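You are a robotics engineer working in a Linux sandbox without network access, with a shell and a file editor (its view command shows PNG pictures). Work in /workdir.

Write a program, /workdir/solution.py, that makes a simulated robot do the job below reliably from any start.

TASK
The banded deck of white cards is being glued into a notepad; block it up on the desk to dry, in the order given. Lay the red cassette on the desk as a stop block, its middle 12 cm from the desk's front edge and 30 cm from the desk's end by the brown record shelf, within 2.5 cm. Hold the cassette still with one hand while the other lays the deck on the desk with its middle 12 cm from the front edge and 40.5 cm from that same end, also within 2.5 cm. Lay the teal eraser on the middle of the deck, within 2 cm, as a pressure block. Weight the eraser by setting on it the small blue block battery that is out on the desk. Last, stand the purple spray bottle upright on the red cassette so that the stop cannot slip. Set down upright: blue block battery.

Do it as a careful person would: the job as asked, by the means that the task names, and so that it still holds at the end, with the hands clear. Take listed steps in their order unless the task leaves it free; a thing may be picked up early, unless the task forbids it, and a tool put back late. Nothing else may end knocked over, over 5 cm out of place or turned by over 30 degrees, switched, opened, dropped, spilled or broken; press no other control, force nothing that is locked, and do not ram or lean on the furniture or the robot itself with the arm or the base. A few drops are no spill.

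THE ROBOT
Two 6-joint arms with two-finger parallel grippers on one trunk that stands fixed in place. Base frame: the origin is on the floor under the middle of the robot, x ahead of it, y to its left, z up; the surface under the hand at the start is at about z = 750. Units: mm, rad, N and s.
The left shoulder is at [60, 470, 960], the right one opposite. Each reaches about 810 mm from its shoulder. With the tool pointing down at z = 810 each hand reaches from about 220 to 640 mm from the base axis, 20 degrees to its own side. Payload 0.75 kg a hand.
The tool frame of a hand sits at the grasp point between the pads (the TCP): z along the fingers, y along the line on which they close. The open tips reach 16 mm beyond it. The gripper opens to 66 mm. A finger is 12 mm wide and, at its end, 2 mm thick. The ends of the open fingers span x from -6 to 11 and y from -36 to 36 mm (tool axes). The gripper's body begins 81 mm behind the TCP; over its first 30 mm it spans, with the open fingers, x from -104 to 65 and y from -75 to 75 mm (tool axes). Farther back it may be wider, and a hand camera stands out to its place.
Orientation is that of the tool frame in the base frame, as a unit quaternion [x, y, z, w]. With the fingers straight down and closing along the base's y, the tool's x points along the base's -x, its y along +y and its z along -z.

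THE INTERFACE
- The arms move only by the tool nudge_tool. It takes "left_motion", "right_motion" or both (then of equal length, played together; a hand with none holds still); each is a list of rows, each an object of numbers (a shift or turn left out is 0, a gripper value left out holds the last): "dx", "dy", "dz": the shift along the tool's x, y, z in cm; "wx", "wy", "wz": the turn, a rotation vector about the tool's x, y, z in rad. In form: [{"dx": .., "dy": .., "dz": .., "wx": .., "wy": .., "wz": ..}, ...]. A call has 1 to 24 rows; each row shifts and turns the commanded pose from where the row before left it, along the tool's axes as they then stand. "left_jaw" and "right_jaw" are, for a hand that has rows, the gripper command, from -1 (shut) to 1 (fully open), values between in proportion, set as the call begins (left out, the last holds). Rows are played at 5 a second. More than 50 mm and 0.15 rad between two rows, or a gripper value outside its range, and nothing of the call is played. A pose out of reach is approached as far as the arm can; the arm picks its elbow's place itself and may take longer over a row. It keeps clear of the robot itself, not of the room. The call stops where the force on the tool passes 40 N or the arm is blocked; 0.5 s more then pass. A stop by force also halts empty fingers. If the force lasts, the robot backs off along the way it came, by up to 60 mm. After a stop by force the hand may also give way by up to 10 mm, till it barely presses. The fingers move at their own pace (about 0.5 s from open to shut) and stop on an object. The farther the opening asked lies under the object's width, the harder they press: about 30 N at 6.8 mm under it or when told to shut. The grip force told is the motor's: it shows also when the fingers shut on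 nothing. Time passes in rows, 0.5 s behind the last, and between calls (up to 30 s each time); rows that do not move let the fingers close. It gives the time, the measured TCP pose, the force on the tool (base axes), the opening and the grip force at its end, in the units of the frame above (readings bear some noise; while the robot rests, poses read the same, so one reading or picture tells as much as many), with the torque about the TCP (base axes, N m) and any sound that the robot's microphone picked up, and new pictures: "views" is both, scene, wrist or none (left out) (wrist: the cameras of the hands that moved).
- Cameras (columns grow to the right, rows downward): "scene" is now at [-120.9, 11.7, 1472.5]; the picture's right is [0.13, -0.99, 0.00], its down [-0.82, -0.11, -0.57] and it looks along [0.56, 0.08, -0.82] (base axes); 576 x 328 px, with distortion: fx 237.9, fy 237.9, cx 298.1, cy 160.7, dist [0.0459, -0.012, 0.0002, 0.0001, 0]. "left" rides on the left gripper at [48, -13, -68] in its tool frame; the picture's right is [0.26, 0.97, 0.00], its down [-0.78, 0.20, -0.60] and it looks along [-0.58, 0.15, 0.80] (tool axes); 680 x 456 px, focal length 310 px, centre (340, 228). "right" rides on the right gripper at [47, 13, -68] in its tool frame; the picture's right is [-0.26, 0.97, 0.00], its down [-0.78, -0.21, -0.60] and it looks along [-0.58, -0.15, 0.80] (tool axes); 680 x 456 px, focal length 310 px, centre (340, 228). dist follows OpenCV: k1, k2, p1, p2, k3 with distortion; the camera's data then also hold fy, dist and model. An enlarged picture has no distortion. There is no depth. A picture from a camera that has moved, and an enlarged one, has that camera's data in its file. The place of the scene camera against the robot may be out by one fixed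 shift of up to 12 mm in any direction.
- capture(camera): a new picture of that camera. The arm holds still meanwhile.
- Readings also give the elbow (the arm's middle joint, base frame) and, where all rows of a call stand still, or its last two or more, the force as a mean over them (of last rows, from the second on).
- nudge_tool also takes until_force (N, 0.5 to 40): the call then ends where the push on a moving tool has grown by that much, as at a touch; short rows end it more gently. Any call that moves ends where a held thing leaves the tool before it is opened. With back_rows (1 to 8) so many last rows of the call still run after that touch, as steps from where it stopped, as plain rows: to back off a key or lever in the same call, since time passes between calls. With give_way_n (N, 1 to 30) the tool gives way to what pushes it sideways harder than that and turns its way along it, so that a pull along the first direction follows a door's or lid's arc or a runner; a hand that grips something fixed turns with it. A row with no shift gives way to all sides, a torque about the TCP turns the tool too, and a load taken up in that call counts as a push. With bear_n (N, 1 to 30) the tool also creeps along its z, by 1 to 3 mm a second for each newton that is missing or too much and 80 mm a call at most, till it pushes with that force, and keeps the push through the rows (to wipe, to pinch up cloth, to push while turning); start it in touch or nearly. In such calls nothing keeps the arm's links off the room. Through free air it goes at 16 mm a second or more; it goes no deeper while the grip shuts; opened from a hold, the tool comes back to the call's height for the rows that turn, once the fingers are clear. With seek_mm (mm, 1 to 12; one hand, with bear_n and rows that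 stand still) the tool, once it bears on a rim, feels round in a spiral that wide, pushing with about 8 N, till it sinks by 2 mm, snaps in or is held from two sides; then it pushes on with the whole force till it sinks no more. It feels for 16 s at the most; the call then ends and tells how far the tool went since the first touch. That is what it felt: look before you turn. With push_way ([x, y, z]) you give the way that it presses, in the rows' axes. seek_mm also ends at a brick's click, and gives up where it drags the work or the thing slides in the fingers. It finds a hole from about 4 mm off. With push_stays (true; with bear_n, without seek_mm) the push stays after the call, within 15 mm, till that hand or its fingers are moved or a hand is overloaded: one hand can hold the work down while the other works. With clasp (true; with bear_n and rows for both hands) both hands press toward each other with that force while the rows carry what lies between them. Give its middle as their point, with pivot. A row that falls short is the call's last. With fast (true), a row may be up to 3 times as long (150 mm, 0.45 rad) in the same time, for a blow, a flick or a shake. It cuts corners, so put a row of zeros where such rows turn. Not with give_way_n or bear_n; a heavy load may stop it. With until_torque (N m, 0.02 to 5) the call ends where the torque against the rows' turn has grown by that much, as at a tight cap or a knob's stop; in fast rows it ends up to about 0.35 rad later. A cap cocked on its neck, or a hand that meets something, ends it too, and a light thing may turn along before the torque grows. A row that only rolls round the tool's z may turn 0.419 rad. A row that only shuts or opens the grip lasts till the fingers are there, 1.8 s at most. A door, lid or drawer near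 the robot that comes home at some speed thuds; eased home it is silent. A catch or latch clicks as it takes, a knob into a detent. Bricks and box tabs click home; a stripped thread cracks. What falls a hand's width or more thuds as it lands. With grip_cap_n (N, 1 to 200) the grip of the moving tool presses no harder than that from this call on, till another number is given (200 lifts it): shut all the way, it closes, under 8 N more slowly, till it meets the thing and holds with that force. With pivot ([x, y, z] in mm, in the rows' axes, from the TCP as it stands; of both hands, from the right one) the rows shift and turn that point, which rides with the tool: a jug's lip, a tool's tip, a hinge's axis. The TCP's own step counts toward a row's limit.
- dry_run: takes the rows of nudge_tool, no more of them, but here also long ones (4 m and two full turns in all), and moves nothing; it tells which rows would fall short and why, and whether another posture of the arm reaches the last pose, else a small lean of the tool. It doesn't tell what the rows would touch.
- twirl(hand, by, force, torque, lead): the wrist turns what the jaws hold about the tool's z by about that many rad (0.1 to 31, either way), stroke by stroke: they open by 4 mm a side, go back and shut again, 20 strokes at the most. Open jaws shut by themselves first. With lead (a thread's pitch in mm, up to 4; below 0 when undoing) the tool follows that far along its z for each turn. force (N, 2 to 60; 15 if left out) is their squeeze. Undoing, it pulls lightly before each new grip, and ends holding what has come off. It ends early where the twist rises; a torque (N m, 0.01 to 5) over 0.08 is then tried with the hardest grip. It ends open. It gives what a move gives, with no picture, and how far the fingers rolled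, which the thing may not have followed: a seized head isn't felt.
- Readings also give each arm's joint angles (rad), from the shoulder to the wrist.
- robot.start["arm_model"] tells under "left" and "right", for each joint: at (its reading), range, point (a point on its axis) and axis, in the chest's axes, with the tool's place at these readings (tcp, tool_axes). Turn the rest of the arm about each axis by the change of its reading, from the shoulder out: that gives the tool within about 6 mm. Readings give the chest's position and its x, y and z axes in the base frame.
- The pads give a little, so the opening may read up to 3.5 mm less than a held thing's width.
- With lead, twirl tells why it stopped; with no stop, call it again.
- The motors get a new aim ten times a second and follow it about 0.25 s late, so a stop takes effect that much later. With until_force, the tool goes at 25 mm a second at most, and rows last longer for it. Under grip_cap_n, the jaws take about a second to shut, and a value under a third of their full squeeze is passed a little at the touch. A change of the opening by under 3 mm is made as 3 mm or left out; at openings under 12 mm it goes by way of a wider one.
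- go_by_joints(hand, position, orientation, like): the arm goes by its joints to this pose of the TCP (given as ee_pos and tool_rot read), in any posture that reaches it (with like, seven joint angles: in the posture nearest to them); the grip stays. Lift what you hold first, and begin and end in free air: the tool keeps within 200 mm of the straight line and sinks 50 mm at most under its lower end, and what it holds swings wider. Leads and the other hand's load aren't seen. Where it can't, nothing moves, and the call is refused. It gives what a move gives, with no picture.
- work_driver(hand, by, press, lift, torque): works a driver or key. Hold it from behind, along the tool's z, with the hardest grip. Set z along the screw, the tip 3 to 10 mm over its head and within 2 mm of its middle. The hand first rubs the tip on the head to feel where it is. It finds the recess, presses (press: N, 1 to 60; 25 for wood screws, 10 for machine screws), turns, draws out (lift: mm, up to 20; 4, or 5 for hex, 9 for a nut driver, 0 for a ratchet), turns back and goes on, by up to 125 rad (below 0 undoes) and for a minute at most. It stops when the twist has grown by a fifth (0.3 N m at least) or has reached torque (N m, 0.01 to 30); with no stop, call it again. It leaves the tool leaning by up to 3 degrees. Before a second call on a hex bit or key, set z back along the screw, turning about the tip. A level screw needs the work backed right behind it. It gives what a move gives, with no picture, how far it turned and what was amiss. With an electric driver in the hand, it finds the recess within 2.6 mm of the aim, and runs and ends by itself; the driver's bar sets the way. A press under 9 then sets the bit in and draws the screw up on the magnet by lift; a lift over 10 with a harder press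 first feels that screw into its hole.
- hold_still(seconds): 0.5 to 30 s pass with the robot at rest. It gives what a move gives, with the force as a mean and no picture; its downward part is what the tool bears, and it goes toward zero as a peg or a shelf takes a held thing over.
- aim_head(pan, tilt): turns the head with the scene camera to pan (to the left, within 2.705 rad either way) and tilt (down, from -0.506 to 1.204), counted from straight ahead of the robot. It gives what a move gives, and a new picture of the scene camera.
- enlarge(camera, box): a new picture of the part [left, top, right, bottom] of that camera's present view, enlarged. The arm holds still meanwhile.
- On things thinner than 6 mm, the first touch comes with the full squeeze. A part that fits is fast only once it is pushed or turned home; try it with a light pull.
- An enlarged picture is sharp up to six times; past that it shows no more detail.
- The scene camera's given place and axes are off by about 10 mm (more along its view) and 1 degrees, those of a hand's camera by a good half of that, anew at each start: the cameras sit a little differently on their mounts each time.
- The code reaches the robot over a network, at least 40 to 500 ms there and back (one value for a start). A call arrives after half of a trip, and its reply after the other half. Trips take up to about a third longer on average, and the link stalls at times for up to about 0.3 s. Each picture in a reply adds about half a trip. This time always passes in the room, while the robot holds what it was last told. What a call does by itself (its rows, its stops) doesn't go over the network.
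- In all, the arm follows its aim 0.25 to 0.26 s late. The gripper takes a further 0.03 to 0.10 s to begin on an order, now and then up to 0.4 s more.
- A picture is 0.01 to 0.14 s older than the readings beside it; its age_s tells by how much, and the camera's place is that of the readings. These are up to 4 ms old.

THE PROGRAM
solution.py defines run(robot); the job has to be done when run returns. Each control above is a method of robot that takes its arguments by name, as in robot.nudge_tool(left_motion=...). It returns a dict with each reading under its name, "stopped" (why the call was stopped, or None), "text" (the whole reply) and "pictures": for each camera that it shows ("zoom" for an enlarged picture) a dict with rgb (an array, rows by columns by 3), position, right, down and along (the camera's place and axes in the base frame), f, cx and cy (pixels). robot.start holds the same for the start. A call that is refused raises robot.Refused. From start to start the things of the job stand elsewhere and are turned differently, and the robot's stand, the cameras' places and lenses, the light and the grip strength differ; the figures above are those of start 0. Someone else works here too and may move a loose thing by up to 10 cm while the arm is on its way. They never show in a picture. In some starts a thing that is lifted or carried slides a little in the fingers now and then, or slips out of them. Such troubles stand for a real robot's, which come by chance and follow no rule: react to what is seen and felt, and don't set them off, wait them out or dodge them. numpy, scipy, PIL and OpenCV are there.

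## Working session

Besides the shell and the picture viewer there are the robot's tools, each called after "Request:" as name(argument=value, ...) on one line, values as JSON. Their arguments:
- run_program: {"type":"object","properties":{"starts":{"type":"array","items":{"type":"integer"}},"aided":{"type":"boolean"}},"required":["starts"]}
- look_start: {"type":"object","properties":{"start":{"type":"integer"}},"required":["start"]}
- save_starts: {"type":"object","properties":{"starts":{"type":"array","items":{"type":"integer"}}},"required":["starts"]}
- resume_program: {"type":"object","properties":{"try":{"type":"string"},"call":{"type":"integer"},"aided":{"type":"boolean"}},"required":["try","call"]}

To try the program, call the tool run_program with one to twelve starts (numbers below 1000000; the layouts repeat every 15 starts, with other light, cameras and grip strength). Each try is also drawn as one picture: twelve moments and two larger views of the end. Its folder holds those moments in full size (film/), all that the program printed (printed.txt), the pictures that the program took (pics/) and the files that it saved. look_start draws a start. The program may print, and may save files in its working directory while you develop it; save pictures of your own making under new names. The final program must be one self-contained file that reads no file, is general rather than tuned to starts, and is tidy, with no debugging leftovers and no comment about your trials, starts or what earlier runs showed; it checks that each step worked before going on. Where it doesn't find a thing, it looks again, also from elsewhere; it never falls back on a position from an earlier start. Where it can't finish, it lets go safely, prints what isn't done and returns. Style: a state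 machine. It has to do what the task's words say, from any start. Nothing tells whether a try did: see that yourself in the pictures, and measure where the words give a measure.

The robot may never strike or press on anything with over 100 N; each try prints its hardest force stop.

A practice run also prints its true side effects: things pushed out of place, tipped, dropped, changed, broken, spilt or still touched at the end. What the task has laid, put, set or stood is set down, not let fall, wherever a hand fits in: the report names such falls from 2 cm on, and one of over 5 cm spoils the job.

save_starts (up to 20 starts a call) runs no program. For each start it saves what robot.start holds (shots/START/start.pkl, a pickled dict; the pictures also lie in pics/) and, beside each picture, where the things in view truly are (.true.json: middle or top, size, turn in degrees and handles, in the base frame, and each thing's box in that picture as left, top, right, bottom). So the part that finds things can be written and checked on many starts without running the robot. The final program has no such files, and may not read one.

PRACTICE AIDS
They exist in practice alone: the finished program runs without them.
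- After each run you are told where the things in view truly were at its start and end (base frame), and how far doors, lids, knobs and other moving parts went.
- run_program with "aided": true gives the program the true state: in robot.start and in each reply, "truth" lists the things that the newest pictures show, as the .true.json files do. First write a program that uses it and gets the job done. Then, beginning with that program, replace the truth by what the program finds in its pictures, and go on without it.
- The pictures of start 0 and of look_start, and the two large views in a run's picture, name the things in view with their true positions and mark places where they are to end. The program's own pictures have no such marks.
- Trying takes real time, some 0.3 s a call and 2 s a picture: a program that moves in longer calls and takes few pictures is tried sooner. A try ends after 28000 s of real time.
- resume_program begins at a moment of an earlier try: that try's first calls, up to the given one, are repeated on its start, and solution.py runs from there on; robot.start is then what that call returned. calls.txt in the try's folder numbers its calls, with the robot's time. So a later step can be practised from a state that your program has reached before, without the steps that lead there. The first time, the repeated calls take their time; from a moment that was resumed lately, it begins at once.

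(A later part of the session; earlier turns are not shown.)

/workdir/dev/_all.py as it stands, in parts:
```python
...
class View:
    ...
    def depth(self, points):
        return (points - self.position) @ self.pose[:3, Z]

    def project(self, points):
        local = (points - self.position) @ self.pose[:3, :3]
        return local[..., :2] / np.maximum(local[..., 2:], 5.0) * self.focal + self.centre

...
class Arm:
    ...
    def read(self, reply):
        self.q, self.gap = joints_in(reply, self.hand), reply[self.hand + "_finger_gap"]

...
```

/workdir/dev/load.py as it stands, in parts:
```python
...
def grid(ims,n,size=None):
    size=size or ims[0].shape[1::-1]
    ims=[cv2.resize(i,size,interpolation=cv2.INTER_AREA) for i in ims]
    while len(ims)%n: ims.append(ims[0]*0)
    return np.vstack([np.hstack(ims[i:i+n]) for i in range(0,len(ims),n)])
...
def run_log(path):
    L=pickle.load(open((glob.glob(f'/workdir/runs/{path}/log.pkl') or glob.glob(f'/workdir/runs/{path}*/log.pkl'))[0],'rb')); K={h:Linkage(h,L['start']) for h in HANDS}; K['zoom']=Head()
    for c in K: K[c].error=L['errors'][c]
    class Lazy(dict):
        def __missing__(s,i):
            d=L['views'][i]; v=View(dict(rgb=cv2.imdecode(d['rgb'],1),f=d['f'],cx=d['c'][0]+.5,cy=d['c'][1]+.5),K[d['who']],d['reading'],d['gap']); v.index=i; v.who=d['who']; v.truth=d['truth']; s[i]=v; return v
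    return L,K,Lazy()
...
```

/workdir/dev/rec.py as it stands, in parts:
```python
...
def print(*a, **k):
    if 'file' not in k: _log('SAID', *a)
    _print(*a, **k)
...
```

```bash
cd /workdir && cat src/70_job.py; cat /tmp/a.py; cat dev/load.py; cat dev/rec.py; cat dev/scen_drop.py
```

```text
# ---------------------------------------------------------------- the job

EIGHTHS = np.arange(8) * math.pi / 4


class State(Enum):
    SURVEY = auto()
    CHOOSE = auto()
    HOLD = auto()
    APPROACH = auto()
    GRASP = auto()
    CARRY = auto()
    SET_DOWN = auto()
    CHECK = auto()
    INSPECT = auto()
    RECOVER = auto()
    DONE = auto()


@dataclass
class Errand:
    """A thing to be moved: to its place or, if spots are given, aside."""
    thing: Thing
    spots: np.ndarray = None
    stuck: bool = False  # no plainer way to move it was found


class Job(Handler):
    """The state machine: each state does its step, checks it and names the next state.

    The things are laid in the order of THINGS, each by APPROACH, GRASP, CARRY, SET_DOWN and CHECK. The same states
    put aside a thing that is in the way, and stand up one that has fallen over.
    """

    PATIENCE = 10  # setbacks in a row that are put up with
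    MOST_STATES = 400

    def __init__(self, robot):
        super().__init__(robot)
        self.surveyed = False
        self.errand, self.way = None, None

    def run(self):
        actions = {State.SURVEY: self.survey, State.CHOOSE: self.choose, State.HOLD: self.hold,
                   State.APPROACH: self.approach, State.GRASP: self.grasp, State.CARRY: self.carry,
                   State.SET_DOWN: self.set_down, State.CHECK: self.check, State.INSPECT: self.inspect,
                   State.RECOVER: self.recover}
        state = State.SURVEY
        for _ in range(self.MOST_STATES):
            try:
                state = actions[state]()
            except (Setback, self.robot.Refused) as setback:
                print(f"{state.name}: {setback}")
                self.snags += 1
                state = State.RECOVER
            if state is State.DONE or self.snags > self.PATIENCE:
                break
        if state is State.DONE:
            print("done")
        else:
            self.give_up()

    def goals(self):
        return self.desk.goals(self.errand.thing) if self.errand.spots is None else self.errand.spots

    def misplaced(self, thing):
        return self.desk.misplacement(thing, self.goals()[0]) > 0.75

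    def put_aside(self, thing, keep_free=()):
        """Takes up standing a thing on a free spot nearby."""
        self.release_hold()
        near = self.random.normal(self.desk.middle(thing), 20)
        attitudes = turn(Z, yaw_of(self.desk.poses[thing]) + EIGHTHS)
        self.errand = Errand(thing, self.desk.free_spots(thing, near, attitudes, keep_free))
        return State.APPROACH

    def bring_in(self, thing):
        """Takes up moving a thing to where an arm reaches well. One that lies is laid askew to that arm, so that
        the hand can get at its top."""
        self.release_hold()
        desk, pose, spots = self.desk, self.desk.poses[thing], []
        for arm in self.arms:
            near = self.random.normal((420, 170 * arm.linkage.side), 25)
            yaws = EIGHTHS
            if is_lying(pose):
                yaws = np.array([1.5, 3.6]) * arm.linkage.side - math.atan2(pose[Y, Z], pose[X, Z])
            spots.append(desk.free_spots(thing, near, turn(Z, yaws) @ thing.stance_of(pose)))
        self.errand = Errand(thing, np.concatenate(spots), stuck=True)
        return State.APPROACH

    # -- the states

    def survey(self):
        """Calibrates the arms and cameras on what lies about, and finds the desk's corner and the things."""
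        desk = self.desk = Desk()
        unknown = [Solid.spanning((300, 700), (-400, 400), (0, DESK_HEIGHT + BOTTLE.size[Z] + 15))]
        for mounting in (self.head, *(arm.linkage for arm in self.arms)):
            mounting.error = 0 * mounting.error
        for arm in self.arms:
            arm.set_gap(OPENING)
            arm.travel(PARKING[arm.hand], self.solids(arm) + unknown)
        self.scene = self.robot.aim_head(pan=0.07 * (self.snags % 3), tilt=0.93)["pictures"]["scene"]
        views = [self.overview()]
        for thing in THINGS:
            desk.search(thing, views, enough=LIKELY)
        if BOTTLE not in desk.poses:
            raise Setback("the bottle is not to be seen")
        for arm in self.arms:
            targets = [((x, y * arm.linkage.side, DESK_HEIGHT), distance) for x, y, distance in (
                (560, 60, 330), (400, 150, 300), (270, 230, 260), (540, -60, 240), (360, 0, 200),
                (560, 0, 200), (300, 100, 190), (420, 250, 300), (500, 20, 400))]
            views += self.look_round(arm, targets, len(targets), margin=60)
            self.park(arm)
        views.append(self.overview())
        if min(calibrate(views).values()) < 20 or not desk.find_corner(views):
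            raise Setback("the survey is not clear")
        desk.poses = {}
        desk.doubtful = {thing for thing in THINGS if not (desk.search(thing, views[-1:]) or desk.search(thing, views))}
        desk.find_level(views)
        desk.find_corner(views)
        self.surveyed, self.snags = True, 0
        return State.CHOOSE

    def choose(self):
        """Takes up the first step that is not done, or what has to be cleared away for it."""
        desk = self.desk
        for index, thing in enumerate(THINGS):
            for needed in (BOTTLE, thing):
                if needed in desk.doubtful:
                    self.seek(needed)
            if not desk.in_place(thing):
                break
        else:
            return State.INSPECT
        desk.laid = THINGS[:index]
        blocking = desk.in_the_way(thing)
        if blocking or is_lying(desk.poses[thing]):
            return self.put_aside((blocking + [thing])[0])
        self.errand = Errand(thing)
        if thing is not DECK:
            self.release_hold()
        return State.HOLD if thing is DECK and self.holder is None else State.APPROACH

    def hold(self):
        """Holds the cassette still with the left hand, leaving the right one room to fetch and lay the deck."""
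        columns = [Solid.spanning((-45, 45), (-80, 80), (0, 260), upright(pose))
                   for pose in (self.desk.poses[DECK], self.desk.mark(DECK))]
        self.hold_cassette(self.arms[0], columns)
        return State.CHOOSE

    def approach(self):
        """Brings a hand over the thing. Where there is no way to move it, clears one."""
        thing, desk = self.errand.thing, self.desk
        pose, goals = desk.poses[thing], self.goals()
        way = self.way = self.plan(thing, goals)
        if way is not None:
            return State.GRASP if self.close_in(way.arm, thing, way.tool, way.grip.way_in[0]) else State.CHOOSE
        self.snags += 1
        for other in () if is_lying(pose) and not self.errand.stuck else desk.poses:
            way = None if other in (thing, *desk.laid) else self.plan(thing, goals, ignoring=[other])
            if way is not None:
                line = sweep(pose @ way.tool, goals[way.choice] @ way.tool, count=4)
                return self.put_aside(other, [solid for tool in line for solid in way.arm.solids(tool)])
        return self.bring_in(thing)

    def grasp(self):
        self.pick_up(self.way)
        return State.CARRY

    def carry(self):
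        """Takes the thing a stage further, low over the desk, and looks at it and at where it is to go."""
        way, arm, desk = self.way, self.way.arm, self.desk
        sunk = way.height - way.thing.foot(arm.pose @ arm.load.within)
        goal = way.raised(self.goals()[way.choice]) @ np.linalg.inv(arm.load.within)
        distance, angle = np.linalg.norm((goal - arm.pose)[:2, 3]), np.linalg.norm(between(arm.pose, goal)[3:])
        if sunk > 6:
            arm.glide(shift(z=sunk) @ arm.pose, pace=5)
        elif distance > 12 or angle > 0.15:
            arm.travel(goal, self.solids(arm), short=80.0 * (distance > 130))
        else:
            return State.SET_DOWN
        view = self.check_load(way)
        base = RESTS_ON.get(way.thing, CASSETTE if way.thing is DECK else None)
        near = np.linalg.norm((goal - arm.pose)[:2, 3]) < 100
        if self.errand.spots is None and base is not None and near and not desk.refit(base, [view]) and not self.holder:
            desk.watch(self.overview().without(s.corners() for s in way.thing.solids(arm.pose @ arm.load.within)))
            if base in desk.doubtful:
                raise Setback(f"the {base.name} is not where it was laid")
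        return State.CARRY

    def set_down(self):
        self.lower_onto(self.way, self.goals()[self.way.choice])
        return State.CHECK

    def check(self):
        """Looks at where the thing has come to rest."""
        thing, arm, desk = self.way.thing, self.way.arm, self.desk
        arm.set_gap(OPENING)
        views = [self.overview() if thing is BOTTLE else arm.look()]
        arm.glide(vantage(arm, desk.poses[thing] @ self.way.tool, self.solids(arm)), pace=12)
        views.append(arm.look())
        support = desk.measure(thing, views, RESTING * [1, 1, 3, 1, 1, 1]) or desk.measure(thing, views[1:])
        aside = self.errand.spots is not None
        if support < (CLEAR if thing is BATTERY else SURE) or not aside and self.misplaced(thing):
            self.seek(thing)
        if aside:
            return State.CHOOSE
        if self.misplaced(thing):
            raise Setback(f"the {thing.name} is not in its place")
        desk.laid, self.snags = desk.laid + (thing,), 0
        self.release_hold()
        return State.CHOOSE

    def inspect(self):
        """With the hands clear, checks that everything is still in its place."""
        self.park(*self.arms)
        self.watch()
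        for thing in THINGS:
            if thing in self.desk.doubtful:
                self.seek(thing)
        self.park(*self.arms)
        return State.DONE if all(self.desk.in_place(thing) for thing in THINGS) else State.CHOOSE

    def recover(self):
        """Empties the hands, gets them out of the way and looks at the desk anew."""
        self.let_go()
        if not self.surveyed:
            return State.SURVEY
        self.watch()
        self.park(*self.arms)
        self.watch()
        return State.CHOOSE

    def let_go(self):
        for arm in self.arms:
            if arm.load:
                self.put_back(self.way, hurry=self.snags % 2 == 0)
            if arm is not self.holder and arm.pose[Z, 3] < 1030:
                self.back_off(arm)
        self.release_hold()

    def give_up(self):
        try:
            self.let_go()
            self.park(*self.arms)
        except (Setback, self.robot.Refused) as setback:
            print(f"could not draw back: {setback}")
        print("not done:", ", ".join(thing.name for thing in THINGS if not self.desk.in_place(thing)))


def run(robot):
    Job(robot).run()
exec(open('/workdir/dev/load.py').read())
ims=[]
for run in ('011_start30','011_start31','011_start34','011_start36','011_start37','011_start43'):
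    L,K,V=run_log(run); D=Desk(); D.front,D.end,D.level=L['desk']; D.doubtful=set()
    for what,n,vs,P,ok in L['fits']:
        if what=='search' and n=='battery' and len(vs)==3:
            views=[V[i] for i in vs]; t=views[-1].truth['battery']; D.poses[BATTERY]=shift(*t['centre'][:2],D.level)
            vv=D.views_of(BATTERY,views)
            out=[]
            for st in (np.eye(4),*BATTERY.stances):
                F=sorted(BATTERY.find(vv,D.around(BATTERY),D.level,st),key=lambda f:-f[1]); b=F[0]
                o=[f for f in F if f[0][:3,2]@b[0][:3,2]<0]
                out.append('%.2f/%.2f'%(b[1],o[0][1] if o else 0))
            ok=D.search(BATTERY,views,D.around(BATTERY),LIKELY); s=D.refit(BATTERY,views,TUMBLED if is_lying(D.poses[BATTERY]) else RESTING); Q=D.poses[BATTERY]
            print(run,vs,out,ok,'%.2f'%s,(D.middle(BATTERY)-t['centre']).round(),'tilt',np.degrees(np.arccos(Q[2,2])).round(),t['tilt'])
            if t['tilt']>10: ims+=[overlay(v,BATTERY,Q,200,False) for v in views]
        if what!='load' and ok: D.poses[BY[n]]=P
cv2.imwrite('view/w.png',grid(ims,6)[...,::-1])
import sys,glob,pickle,time; sys.path.insert(0,'/workdir/dev')
exec(compile(''.join(open(f).read() for f in sorted(glob.glob('/workdir/src/*.py'))),'/workdir/dev/_all.py','exec'))
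open('/workdir/dev/_all.py','w').write(''.join(open(f).read() for f in sorted(glob.glob('/workdir/src/*.py'))))
np.set_printoptions(suppress=True,linewidth=200)
def old_views(s):
    L=pickle.load(open(f'/workdir/runs/004_start{s}/log.pkl','rb')); K={h:Linkage(h,L[0][1]) for h in HANDS}; K['zoom']=Head(); V=[]
    for tag,r in L:
        if tag.startswith('v ') or tag in('start','zoom'):
            for c,p in r['pictures'].items():
                if c=='scene': continue
                v=View(p,K[c],camera_pose_in(p)) if c=='zoom' else View(p,K[c],joints_in(r,c),66.)
                v.c=c; v.tag=tag; v.truth=r.get('truth'); V.append(v)
    return K,V,L
def calibrated(s):
    K,V,L=old_views(s); ref=pickle.load(open(f'/workdir/dev/ref{s}.pkl','rb'))
    for c in K: K[c].error=ref[c]
    for v in V: v.update()
    T={}
    for tag,r in L[:4]:
        for t in r.get('truth',[]):
            if 'centre' in t and (t['name'] not in T or t['centre'][0]<T[t['name']]['centre'][0]): T[t['name']]=t
    return K,V,T
def tpose(t): return shift(*t['centre'][:2],750)@turn(Z,np.radians(t['yaw']))
def grid(ims,n,size=None):
    size=size or ims[0].shape[1::-1]
    ims=[cv2.resize(i,size,interpolation=cv2.INTER_AREA) for i in ims]
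    while len(ims)%n: ims.append(ims[0]*0)
    return np.vstack([np.hstack(ims[i:i+n]) for i in range(0,len(ims),n)])
NAMES={'cassette':'cassette','deck':'banded card deck','eraser':'eraser','battery':'block battery','bottle':'desk cleaner bottle'}
def overlay(v,th,P,size=400,found=True):
    _,spot,pl,out=th.outline.contour(P[None],v); px=v.project(pl)
    c=(px.min(0)+px.max(0))/2; k=size/(np.ptp(px,axis=0).max()*1.3+10)
    M=np.array([[k,0,size/2-k*c[0]],[0,k,size/2-k*c[1]]])
    im=cv2.warpAffine(np.clip(v.balanced*210,0,255).astype(np.uint8),M,(size,size),flags=cv2.INTER_CUBIC)
    for p in px: cv2.circle(im,tuple(np.round(((p-c)*k+size/2)*8).astype(int)),10,(0,255,0),-1,cv2.LINE_AA,3)
    if found:
        pl,out,off,sc=th.outline.edges(P,v,3)
        for p in v.project(pl+out*off[:,None]): cv2.circle(im,tuple(np.round(((p-c)*k+size/2)*8).astype(int)),8,(255,0,255),-1,cv2.LINE_AA,3)
    return im
def run_log(path):
    L=pickle.load(open((glob.glob(f'/workdir/runs/{path}/log.pkl') or glob.glob(f'/workdir/runs/{path}*/log.pkl'))[0],'rb')); K={h:Linkage(h,L['start']) for h in HANDS}; K['zoom']=Head()
    for c in K: K[c].error=L['errors'][c]
    class Lazy(dict):
        def __missing__(s,i):
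            d=L['views'][i]; v=View(dict(rgb=cv2.imdecode(d['rgb'],1),f=d['f'],cx=d['c'][0]+.5,cy=d['c'][1]+.5),K[d['who']],d['reading'],d['gap']); v.index=i; v.who=d['who']; v.truth=d['truth']; s[i]=v; return v
    return L,K,Lazy()
BY={t.name:t for t in THINGS}
def full(v,th=None,P=None,size=(510,342)):
    im=np.clip(v.balanced*210,0,255).astype(np.uint8).copy(); im[v.hidden>0]//=2
    if P is not None:
        _,spot,pl,out=th.outline.contour(P[None],v)
        for p in v.project(pl): cv2.circle(im,tuple(np.round(np.clip(p,-1e4,1e4)*8).astype(int)),14,(0,255,0),-1,cv2.LINE_AA,3)
        pl,out,off,sc=th.outline.edges(P,v,3)
        for p in v.project(pl+out*off[:,None]): cv2.circle(im,tuple(np.round(p*8).astype(int)),10,(255,0,255),-1,cv2.LINE_AA,3)
    cv2.putText(im,str(v.index),(5,25),0,.8,(255,255,0),2)
    return cv2.resize(im,size,interpolation=cv2.INTER_AREA)


# ======== development recorder
import pickle, time, traceback, sys
np.set_printoptions(suppress=True, linewidth=220)
_LOG = open('dbg.txt', 'w'); _TRUTH = {}; _T = [0.0]; _VIEWS = []; _CALLS = [0]
_NAMES = {'cassette':'cassette','banded card deck':'deck','eraser':'eraser','block battery':'battery','desk cleaner bottle':'bottle'}
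def _log(*a): print('%6.1f #%d' % (_T[0], _CALLS[0]), *a, file=_LOG, flush=True)
def _p(P): return '(%.1f %.1f %.1f y%.1f t%.1f)' % (*P[:3, 3], np.degrees(yaw_of(P)), np.degrees(np.arccos(min(1, abs(P[2, 2])))))
def _d(a, b): return (between(a, b) * [1, 1, 1, 57.3, 57.3, 57.3]).round(1)
def _true(thing):
    t = _TRUTH.get(thing.name)
    if not t: return ''
    c = np.array(t['centre'], float); y = np.radians(t['yaw'])
    if thing is BOTTLE: c[:2] += 9.5 * np.array([np.cos(y), np.sin(y)])
    return 'true(%.1f %.1f %.0f y%.0f t%.0f)' % (c[0], c[1], t['foot_top_z'][0], t['yaw'], t['tilt'])
class _Robot:
    def __init__(s, r): s.r = r; s.start = r.start; s.Refused = r.Refused
    def __getattr__(s, name):
        def call(**kw):
            out = getattr(s.r, name)(**kw); _CALLS[0] += 1
            _T[0] = out.get('t', _T[0])
            for t in out.get('truth', []) or []:
                if t['name'] in _NAMES and 'centre' in t and (t['name'] != 'cassette' or t['centre'][0] < _FRONT[0] + 370 and t['size'][1] < 65):
                    o = _TRUTH.get(_NAMES[t['name']])
                    if o and not _HELD(_NAMES[t['name']]) and np.linalg.norm(np.subtract(o['centre'], t['centre'])) > 8: _log('TRULY MOVED', t['name'], o['centre'], o['yaw'], '->', t['centre'], t['yaw'], t['tilt'])
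                    _TRUTH[_NAMES[t['name']]] = t
                if t['name'] == 'desk front': _FRONT[:] = [t['top'][0] - 150, t['top'][1] + 1050]
            if out.get('stopped'): _log('STOPPED', out['stopped'])
            if 'Sound' in out['text'] or 'sound' in out['text']: _log('SOUND', [l for l in out['text'].split('\n') if 'ound' in l])
            _LAST[0] = out
            if 't' in out: _NUDGES.append((name, kw, {k: v for k, v in out.items() if k not in ('pictures', 'text', 'truth')}))
            return out
        return call
_NUDGES = []; _FRONT = [195, 0]; _LAST = [None]
def _wrap(cls, name, after=None, before=None):
    f = cls.__dict__[name]; static = isinstance(f, staticmethod); f = f.__func__ if static else f
    def g(*a, **k):
        if before: before(*a, **k)
        out = f(*a, **k)
        if after: after(out, *a, **k)
        return out
    setattr(cls, name, staticmethod(g) if static else g)
def _force(s): return _LAST[0].get(s.hand + '_ft_force')
_wrap(Arm, 'glide', lambda o, s, *st, **k: _log('  glide', s.hand, _p(st[-1]), 'err', (s.pose[:3, 3] - st[-1][:3, 3]).round(1), _d(st[-1], s.pose)[3:], 'dq', ((s.q - s.linkage.motor_angles(st[-1])) * 1000).round(0), 'F', _force(s), 'gap', s.gap))
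_wrap(Arm, 'travel', lambda o, s, g, *a, **k: _log('  travel', s.hand, _p(g), 'err', (s.pose[:3, 3] - g[:3, 3]).round(1), 'q', s.q.round(2), 'gap', s.gap))
_wrap(Arm, 'press_down', lambda o, s, *a, **k: _log('  pressed', s.hand, _p(s.pose), 'F', _force(s), 'gap', s.gap))
_wrap(Arm, 'set_gap', lambda o, s, g: _log('  gap', s.hand, g, s.gap, _p(s.pose)))
def _keep(v, tag):
    v.index = len(_VIEWS)
    _VIEWS.append(dict(rgb=cv2.imencode('.png', v.rgb)[1], f=v.focal, c=v.centre, who=tag, reading=v.reading, gap=v.gap, t=_T[0], truth=dict(_TRUTH)))
    _log('  view', v.index, tag)
_wrap(Arm, 'look', lambda v, s, *a, **k: _keep(v, s.hand))
_wrap(Handler, 'overview', lambda v, s, *a: _keep(v, 'zoom'))
def _fitlog(what):
    def after(o, s, thing, views, *a, **k):
        P = s.poses.get(thing)
        sup = thing.outline.support(P[None], s.views_of(thing, views), 1.5) if P is not None else ([0], [0])
        _log(what, thing.name, [v.index for v in views], bool(o), _p(P) if P is not None else None, _true(thing), 'sup %.2f shown %.2f' % (sup[0][0], sup[1][0]))
        if P is not None: _FITS.append((what, thing.name, [v.index for v in views], P, bool(o)))
    return after
_FITS = []
_wrap(Desk, 'refit', _fitlog('refit')); _wrap(Desk, 'search', _fitlog('search')); _wrap(Desk, 'trace', _fitlog('trace'))
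_wrap(Thing, 'find', lambda o, s, v, *a, **k: (lambda b: b[1] > 0.25 and _log('    find', s.name, _p(b[0]), '%.2f' % b[1]))(max(o, key=lambda f: f[1])))
_wrap(Desk, 'find_corner', lambda o, s, v: _log('corner', o, s.front, s.end, '%.1f' % s.level, 'true', _FRONT))
_wrap(Handler, 'plan', lambda o, s, thing, goals, **k: _log('PLAN', thing.name, o.arm.hand, _p(s.desk.poses[thing] @ o.tool), '->', _p(goals[o.choice] @ o.tool), 'grip', thing.grips.index(o.grip), k or '') if o else _log('NOPLAN', thing.name))
def _loadlog(o, s, plan):
    arm = plan.arm; P = arm.pose @ arm.load.within; th = arm.load.thing
    _log('load', th.name, _d(np.linalg.inv(plan.tool), arm.load.within), _p(P), _true(th), 'gap', arm.gap)
    _FITS.append(('load', th.name, [o.index, o.index + 1] if th is BOTTLE else [o.index], P, True))
_wrap(Handler, 'check_load', _loadlog)
for _c, _ns in ((Handler, ('seek', 'put_back')), (Job, ('hold', 'approach', 'grasp', 'set_down', 'check', 'inspect', 'recover', 'bring_in', 'put_aside', 'give_up'))):
    for _n in _ns: _wrap(_c, _n, before=(lambda n: lambda s, *a, **k: _log(n.upper(), *[x.name for x in a if isinstance(x, Thing)]))(_n))
_wrap(Desk, 'watch', lambda o, s, v: _log('watch', v.index, ' '.join('%s %.2f/%.2f' % (t.name[:4], *[x[0] for x in t.outline.support(t.outline.fit(P, s.views_of(t, [v]), RESTING)[None], s.views_of(t, [v]), 1.5)]) for t, P in s.poses.items()), 'DOUBT' if s.doubtful else '', *[t.name for t in s.doubtful]))
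_print = print
def print(*a, **k):
    if 'file' not in k: _log('SAID', *a)
    _print(*a, **k)
_cal = calibrate
def calibrate(views):
    t = time.process_time(); o = _cal(views)
    _log('calibrated', len(views), list(o.values()), '%.1fs' % (time.process_time() - t))
    for m in o: _log('   ', np.where(m.ERROR_SPREAD < 1, m.error * 57.3, m.error).round(1))
    return o
_JOB = []
def _HELD(n): return any(a.load and a.load.thing.name == n for j in _JOB for a in j.arms)
def run(robot):
    job = Job(_Robot(robot)); _JOB.append(job)
    try: job.run()
    except Exception:
        _log(traceback.format_exc()); print(traceback.format_exc()[-900:])
    for th in THINGS: _log('END', th.name, _p(job.desk.poses[th]) if th in job.desk.poses else None, _true(th))
    start = {k: v for k, v in robot.start.items()}
    pickle.dump(dict(nudges=_NUDGES, views=_VIEWS, fits=_FITS, start=start, errors=dict(left=job.arms[0].linkage.error, right=job.arms[1].linkage.error, zoom=job.head.error), desk=(job.desk.front, job.desk.end, job.desk.level)), open('log.pkl', 'wb'))
    print('t', _T[0], 'calls', _CALLS[0], 'views', len(_VIEWS), 'cpu %.0f' % time.process_time())

# ======== development scenario: lets a thing fall tilted
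_rng = np.random.default_rng(int(time.time() * 1000) % 100000)
_todo = {t: _rng.integers(0, 3) for t in _DROPS}
_carry = Job.carry
def _dropping(s):
    th, arm = s.way.thing, s.way.arm
    state = _carry(s)
    if th in _todo and s.errand.spots is None:
        _todo[th] -= 1
        if _todo[th] < 0 or state is State.SET_DOWN:
            del _todo[th]
            for k in range(40):
                a = _rng.uniform(0, 6.28); foot = (arm.pose @ arm.load.within)[:3, 3]
                tilt = twist(np.r_[0, 0, 0, _TILT * np.cos(a), _TILT * np.sin(a), 0])
                goal = shift(*foot) @ shift(z=6) @ tilt @ shift(*-foot) @ arm.pose
                if arm.angles(goal)[1] > 0.05 and clearance(*arm.balls(arm.angles(goal)[0], 50), s.solids(arm)) > 5: break
            arm.glide(goal); _log('SAID HOOK drops', th.name, _p(arm.pose @ arm.load.within))
            arm.nudge([{}] * 3, **{arm.hand + '_jaw': 1.0})
            if th is not BOTTLE: arm.glide(shift(z=25) @ arm.pose)
            else: arm.glide(arm.pose @ shift(z=-45))
            arm.set_gap(0)
            raise Setback('hook')
    return state
Job.carry = _dropping
```

```bash
cd /workdir && ls runs | sed 's/_start.*//' | sort | uniq -c | tr '\n' ' '; cat > /tmp/b.py <<'E'
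exec(open('/workdir/dev/load.py').read())
for path in sorted(glob.glob('/workdir/runs/01[134]_start*/log.pkl')):
    run=path.split('/')[-2]; L,K,V=run_log(run)
    for what,n,vs,P,ok in L['fits']:
        if what=='search' and n=='battery' and len(vs) in(3,6):
            t=L['views'][vs[-1]]['truth'].get('battery')
            if t and t['tilt']>10: print(run,vs,t, P[:3,2].round(2), P[:3,0].round(2))
E
python3 /tmp/b.py | cut -c1-420
```

```text
      1 002       1 003       4 004       1 005       1 006       3 007       4 008       6 009       8 010       6 011       6 012       1 013       6 014 011_start30 [61, 62, 63] {'name': 'block battery', 'centre': [358.0, -51.0, 767.0], 'size': [26.0, 18.0, 48.0], 'yaw': 124.0, 'tilt': 75, 'foot_top_z': [750.0, 784.0]} [0.32 0.95 0.  ] [ 0.  0. -1.]
011_start30 [64, 65, 66] {'name': 'block battery', 'centre': [358.0, -51.0, 767.0], 'size': [26.0, 18.0, 48.0], 'yaw': 124.0, 'tilt': 75, 'foot_top_z': [750.0, 784.0]} [0.32 0.95 0.  ] [ 0.  0. -1.]
011_start31 [78, 79, 80] {'name': 'block battery', 'centre': [566.0, 53.0, 759.0], 'size': [26.0, 18.0, 48.0], 'yaw': 108.0, 'tilt': 90, 'foot_top_z': [750.0, 767.0]} [-0.95 -0.3  -0.  ] [ 0.3  -0.95  0.  ]
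011_start34 [58, 59, 60] {'name': 'block battery', 'centre': [426.0, 4.0, 759.0], 'size': [26.0, 18.0, 48.0], 'yaw': -170.0, 'tilt': 90, 'foot_top_z': [750.0, 767.0]} [-0.13  0.99  0.  ] [-0.99 -0.13 -0.  ]
011_start36 [69, 70, 71] {'name': 'block battery', 'centre': [389.0, -43.0, 759.0], 'size': [26.0, 18.0, 48.0], 'yaw': 79.0, 'tilt': 90, 'foot_top_z': [750.0, 767.0]} [ 0.98 -0.2   0.  ] [0.2  0.98 0.  ]
011_start36 [86, 87, 88] {'name': 'block battery', 'centre': [423.0, -173.0, 759.0], 'size': [26.0, 18.0, 48.0], 'yaw': -89.0, 'tilt': 90, 'foot_top_z': [750.0, 767.0]} [-1.   -0.04 -0.  ] [ 0.04 -1.    0.  ]
011_start37 [59, 60, 61] {'name': 'block battery', 'centre': [463.0, 113.0, 763.0], 'size': [26.0, 18.0, 48.0], 'yaw': 1.0, 'tilt': 90, 'foot_top_z': [750.0, 776.0]} [ 0.11  0.99 -0.  ] [ 0. -0. -1.]
011_start37 [74, 75, 76] {'name': 'block battery', 'centre': [474.0, 100.0, 759.0], 'size': [26.0, 18.0, 48.0], 'yaw': 1.0, 'tilt': 90, 'foot_top_z': [750.0, 767.0]} [0. 1. 0.] [-1.  0. -0.]
011_start43 [54, 55, 56] {'name': 'block battery', 'centre': [383.0, 18.0, 759.0], 'size': [26.0, 18.0, 48.0], 'yaw': -18.0, 'tilt': 90, 'foot_top_z': [750.0, 767.0]} [-0.31 -0.95 -0.  ] [ 0.95 -0.31 -0.  ]
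014_start31 [67, 68, 69] {'name': 'block battery', 'centre': [548.0, 93.0, 759.0], 'size': [26.0, 18.0, 48.0], 'yaw': -159.0, 'tilt': 90, 'foot_top_z': [750.0, 767.0]} [-0.32  0.94 -0.12] [-0.31 -0.22 -0.92]
014_start31 [67, 68, 69, 70, 71, 72] {'name': 'block battery', 'centre': [548.0, 93.0, 759.0], 'size': [26.0, 18.0, 48.0], 'yaw': -159.0, 'tilt': 90, 'foot_top_z': [750.0, 767.0]} [-0.32  0.94 -0.09] [-0.39 -0.22 -0.89]
014_start31 [95, 96, 97] {'name': 'block battery', 'centre': [398.0, 239.0, 759.0], 'size': [26.0, 18.0, 48.0], 'yaw': -170.0, 'tilt': 90, 'foot_top_z': [750.0, 767.0]} [ 0.2  -0.98 -0.03] [ 0.98  0.2  -0.06]
014_start31 [95, 96, 97, 98, 99, 100] {'name': 'block battery', 'centre': [398.0, 239.0, 759.0], 'size': [26.0, 18.0, 48.0], 'yaw': -170.0, 'tilt': 90, 'foot_top_z': [750.0, 767.0]} [ 0.19 -0.98 -0.03] [ 0.98  0.19 -0.06]
014_start37 [63, 64, 65] {'name': 'block battery', 'centre': [486.0, -12.0, 759.0], 'size': [26.0, 18.0, 48.0], 'yaw': -152.0, 'tilt': 90, 'foot_top_z': [750.0, 767.0]} [ 0.47 -0.88 -0.01] [0.88 0.47 0.04]
014_start37 [63, 64, 65, 66, 67, 68] {'name': 'block battery', 'centre': [486.0, -12.0, 759.0], 'size': [26.0, 18.0, 48.0], 'yaw': -152.0, 'tilt': 90, 'foot_top_z': [750.0, 767.0]} [ 0.45 -0.89  0.03] [0.89 0.45 0.1 ]
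014_start38 [63, 64, 65] {'name': 'block battery', 'centre': [418.0, -155.0, 759.0], 'size': [26.0, 18.0, 48.0], 'yaw': -153.0, 'tilt': 90, 'foot_top_z': [750.0, 767.0]} [ 0.45 -0.89 -0.03] [0.89 0.45 0.01]
014_start38 [63, 64, 65, 66, 67, 68] {'name': 'block battery', 'centre': [418.0, -155.0, 759.0], 'size': [26.0, 18.0, 48.0], 'yaw': -153.0, 'tilt': 90, 'foot_top_z': [750.0, 767.0]} [ 0.47 -0.88 -0.  ] [0.88 0.47 0.06]
014_start42 [57, 58, 59] {'name': 'block battery', 'centre': [336.0, -140.0, 759.0], 'size': [26.0, 18.0, 48.0], 'yaw': 120.0, 'tilt': 90, 'foot_top_z': [750.0, 767.0]} [-0.85 -0.52  0.02] [ 0.52 -0.85  0.01]
014_start42 [57, 58, 59, 60, 61, 62] {'name': 'block battery', 'centre': [336.0, -140.0, 759.0], 'size': [26.0, 18.0, 48.0], 'yaw': 120.0, 'tilt': 90, 'foot_top_z': [750.0, 767.0]} [-0.85 -0.52  0.02] [ 0.52 -0.85  0.01]
```

```bash
cd /workdir && cat > /tmp/b.py <<'E'
exec(open('/workdir/dev/load.py').read())
ims=[]
for path in sorted(glob.glob('/workdir/runs/014_start*/log.pkl')):
    run=path.split('/')[-2]; L,K,V=run_log(run)
    for what,n,vs,P,ok in L['fits']:
        if what=='search' and n=='battery' and len(vs)==6:
            t=L['views'][vs[-1]]['truth'].get('battery')
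            if t and t['tilt']>10:
                for i in vs:
                    v=V[i]; c=v.project(np.array(t['centre'])); r=40*v.focal/v.depth(np.array(t['centre'])); k=120/r
                    M=np.array([[k,0,120-k*c[0]],[0,k,120-k*c[1]]])
                    ims.append(cv2.warpAffine(np.clip(v.balanced*210,0,255).astype(np.uint8),M,(240,240),flags=cv2.INTER_CUBIC))
cv2.imwrite('view/w.png',grid(ims,6)[...,::-1])
E
rm -f view/w.png; python3 /tmp/b.py
```

```text
(no output)
```

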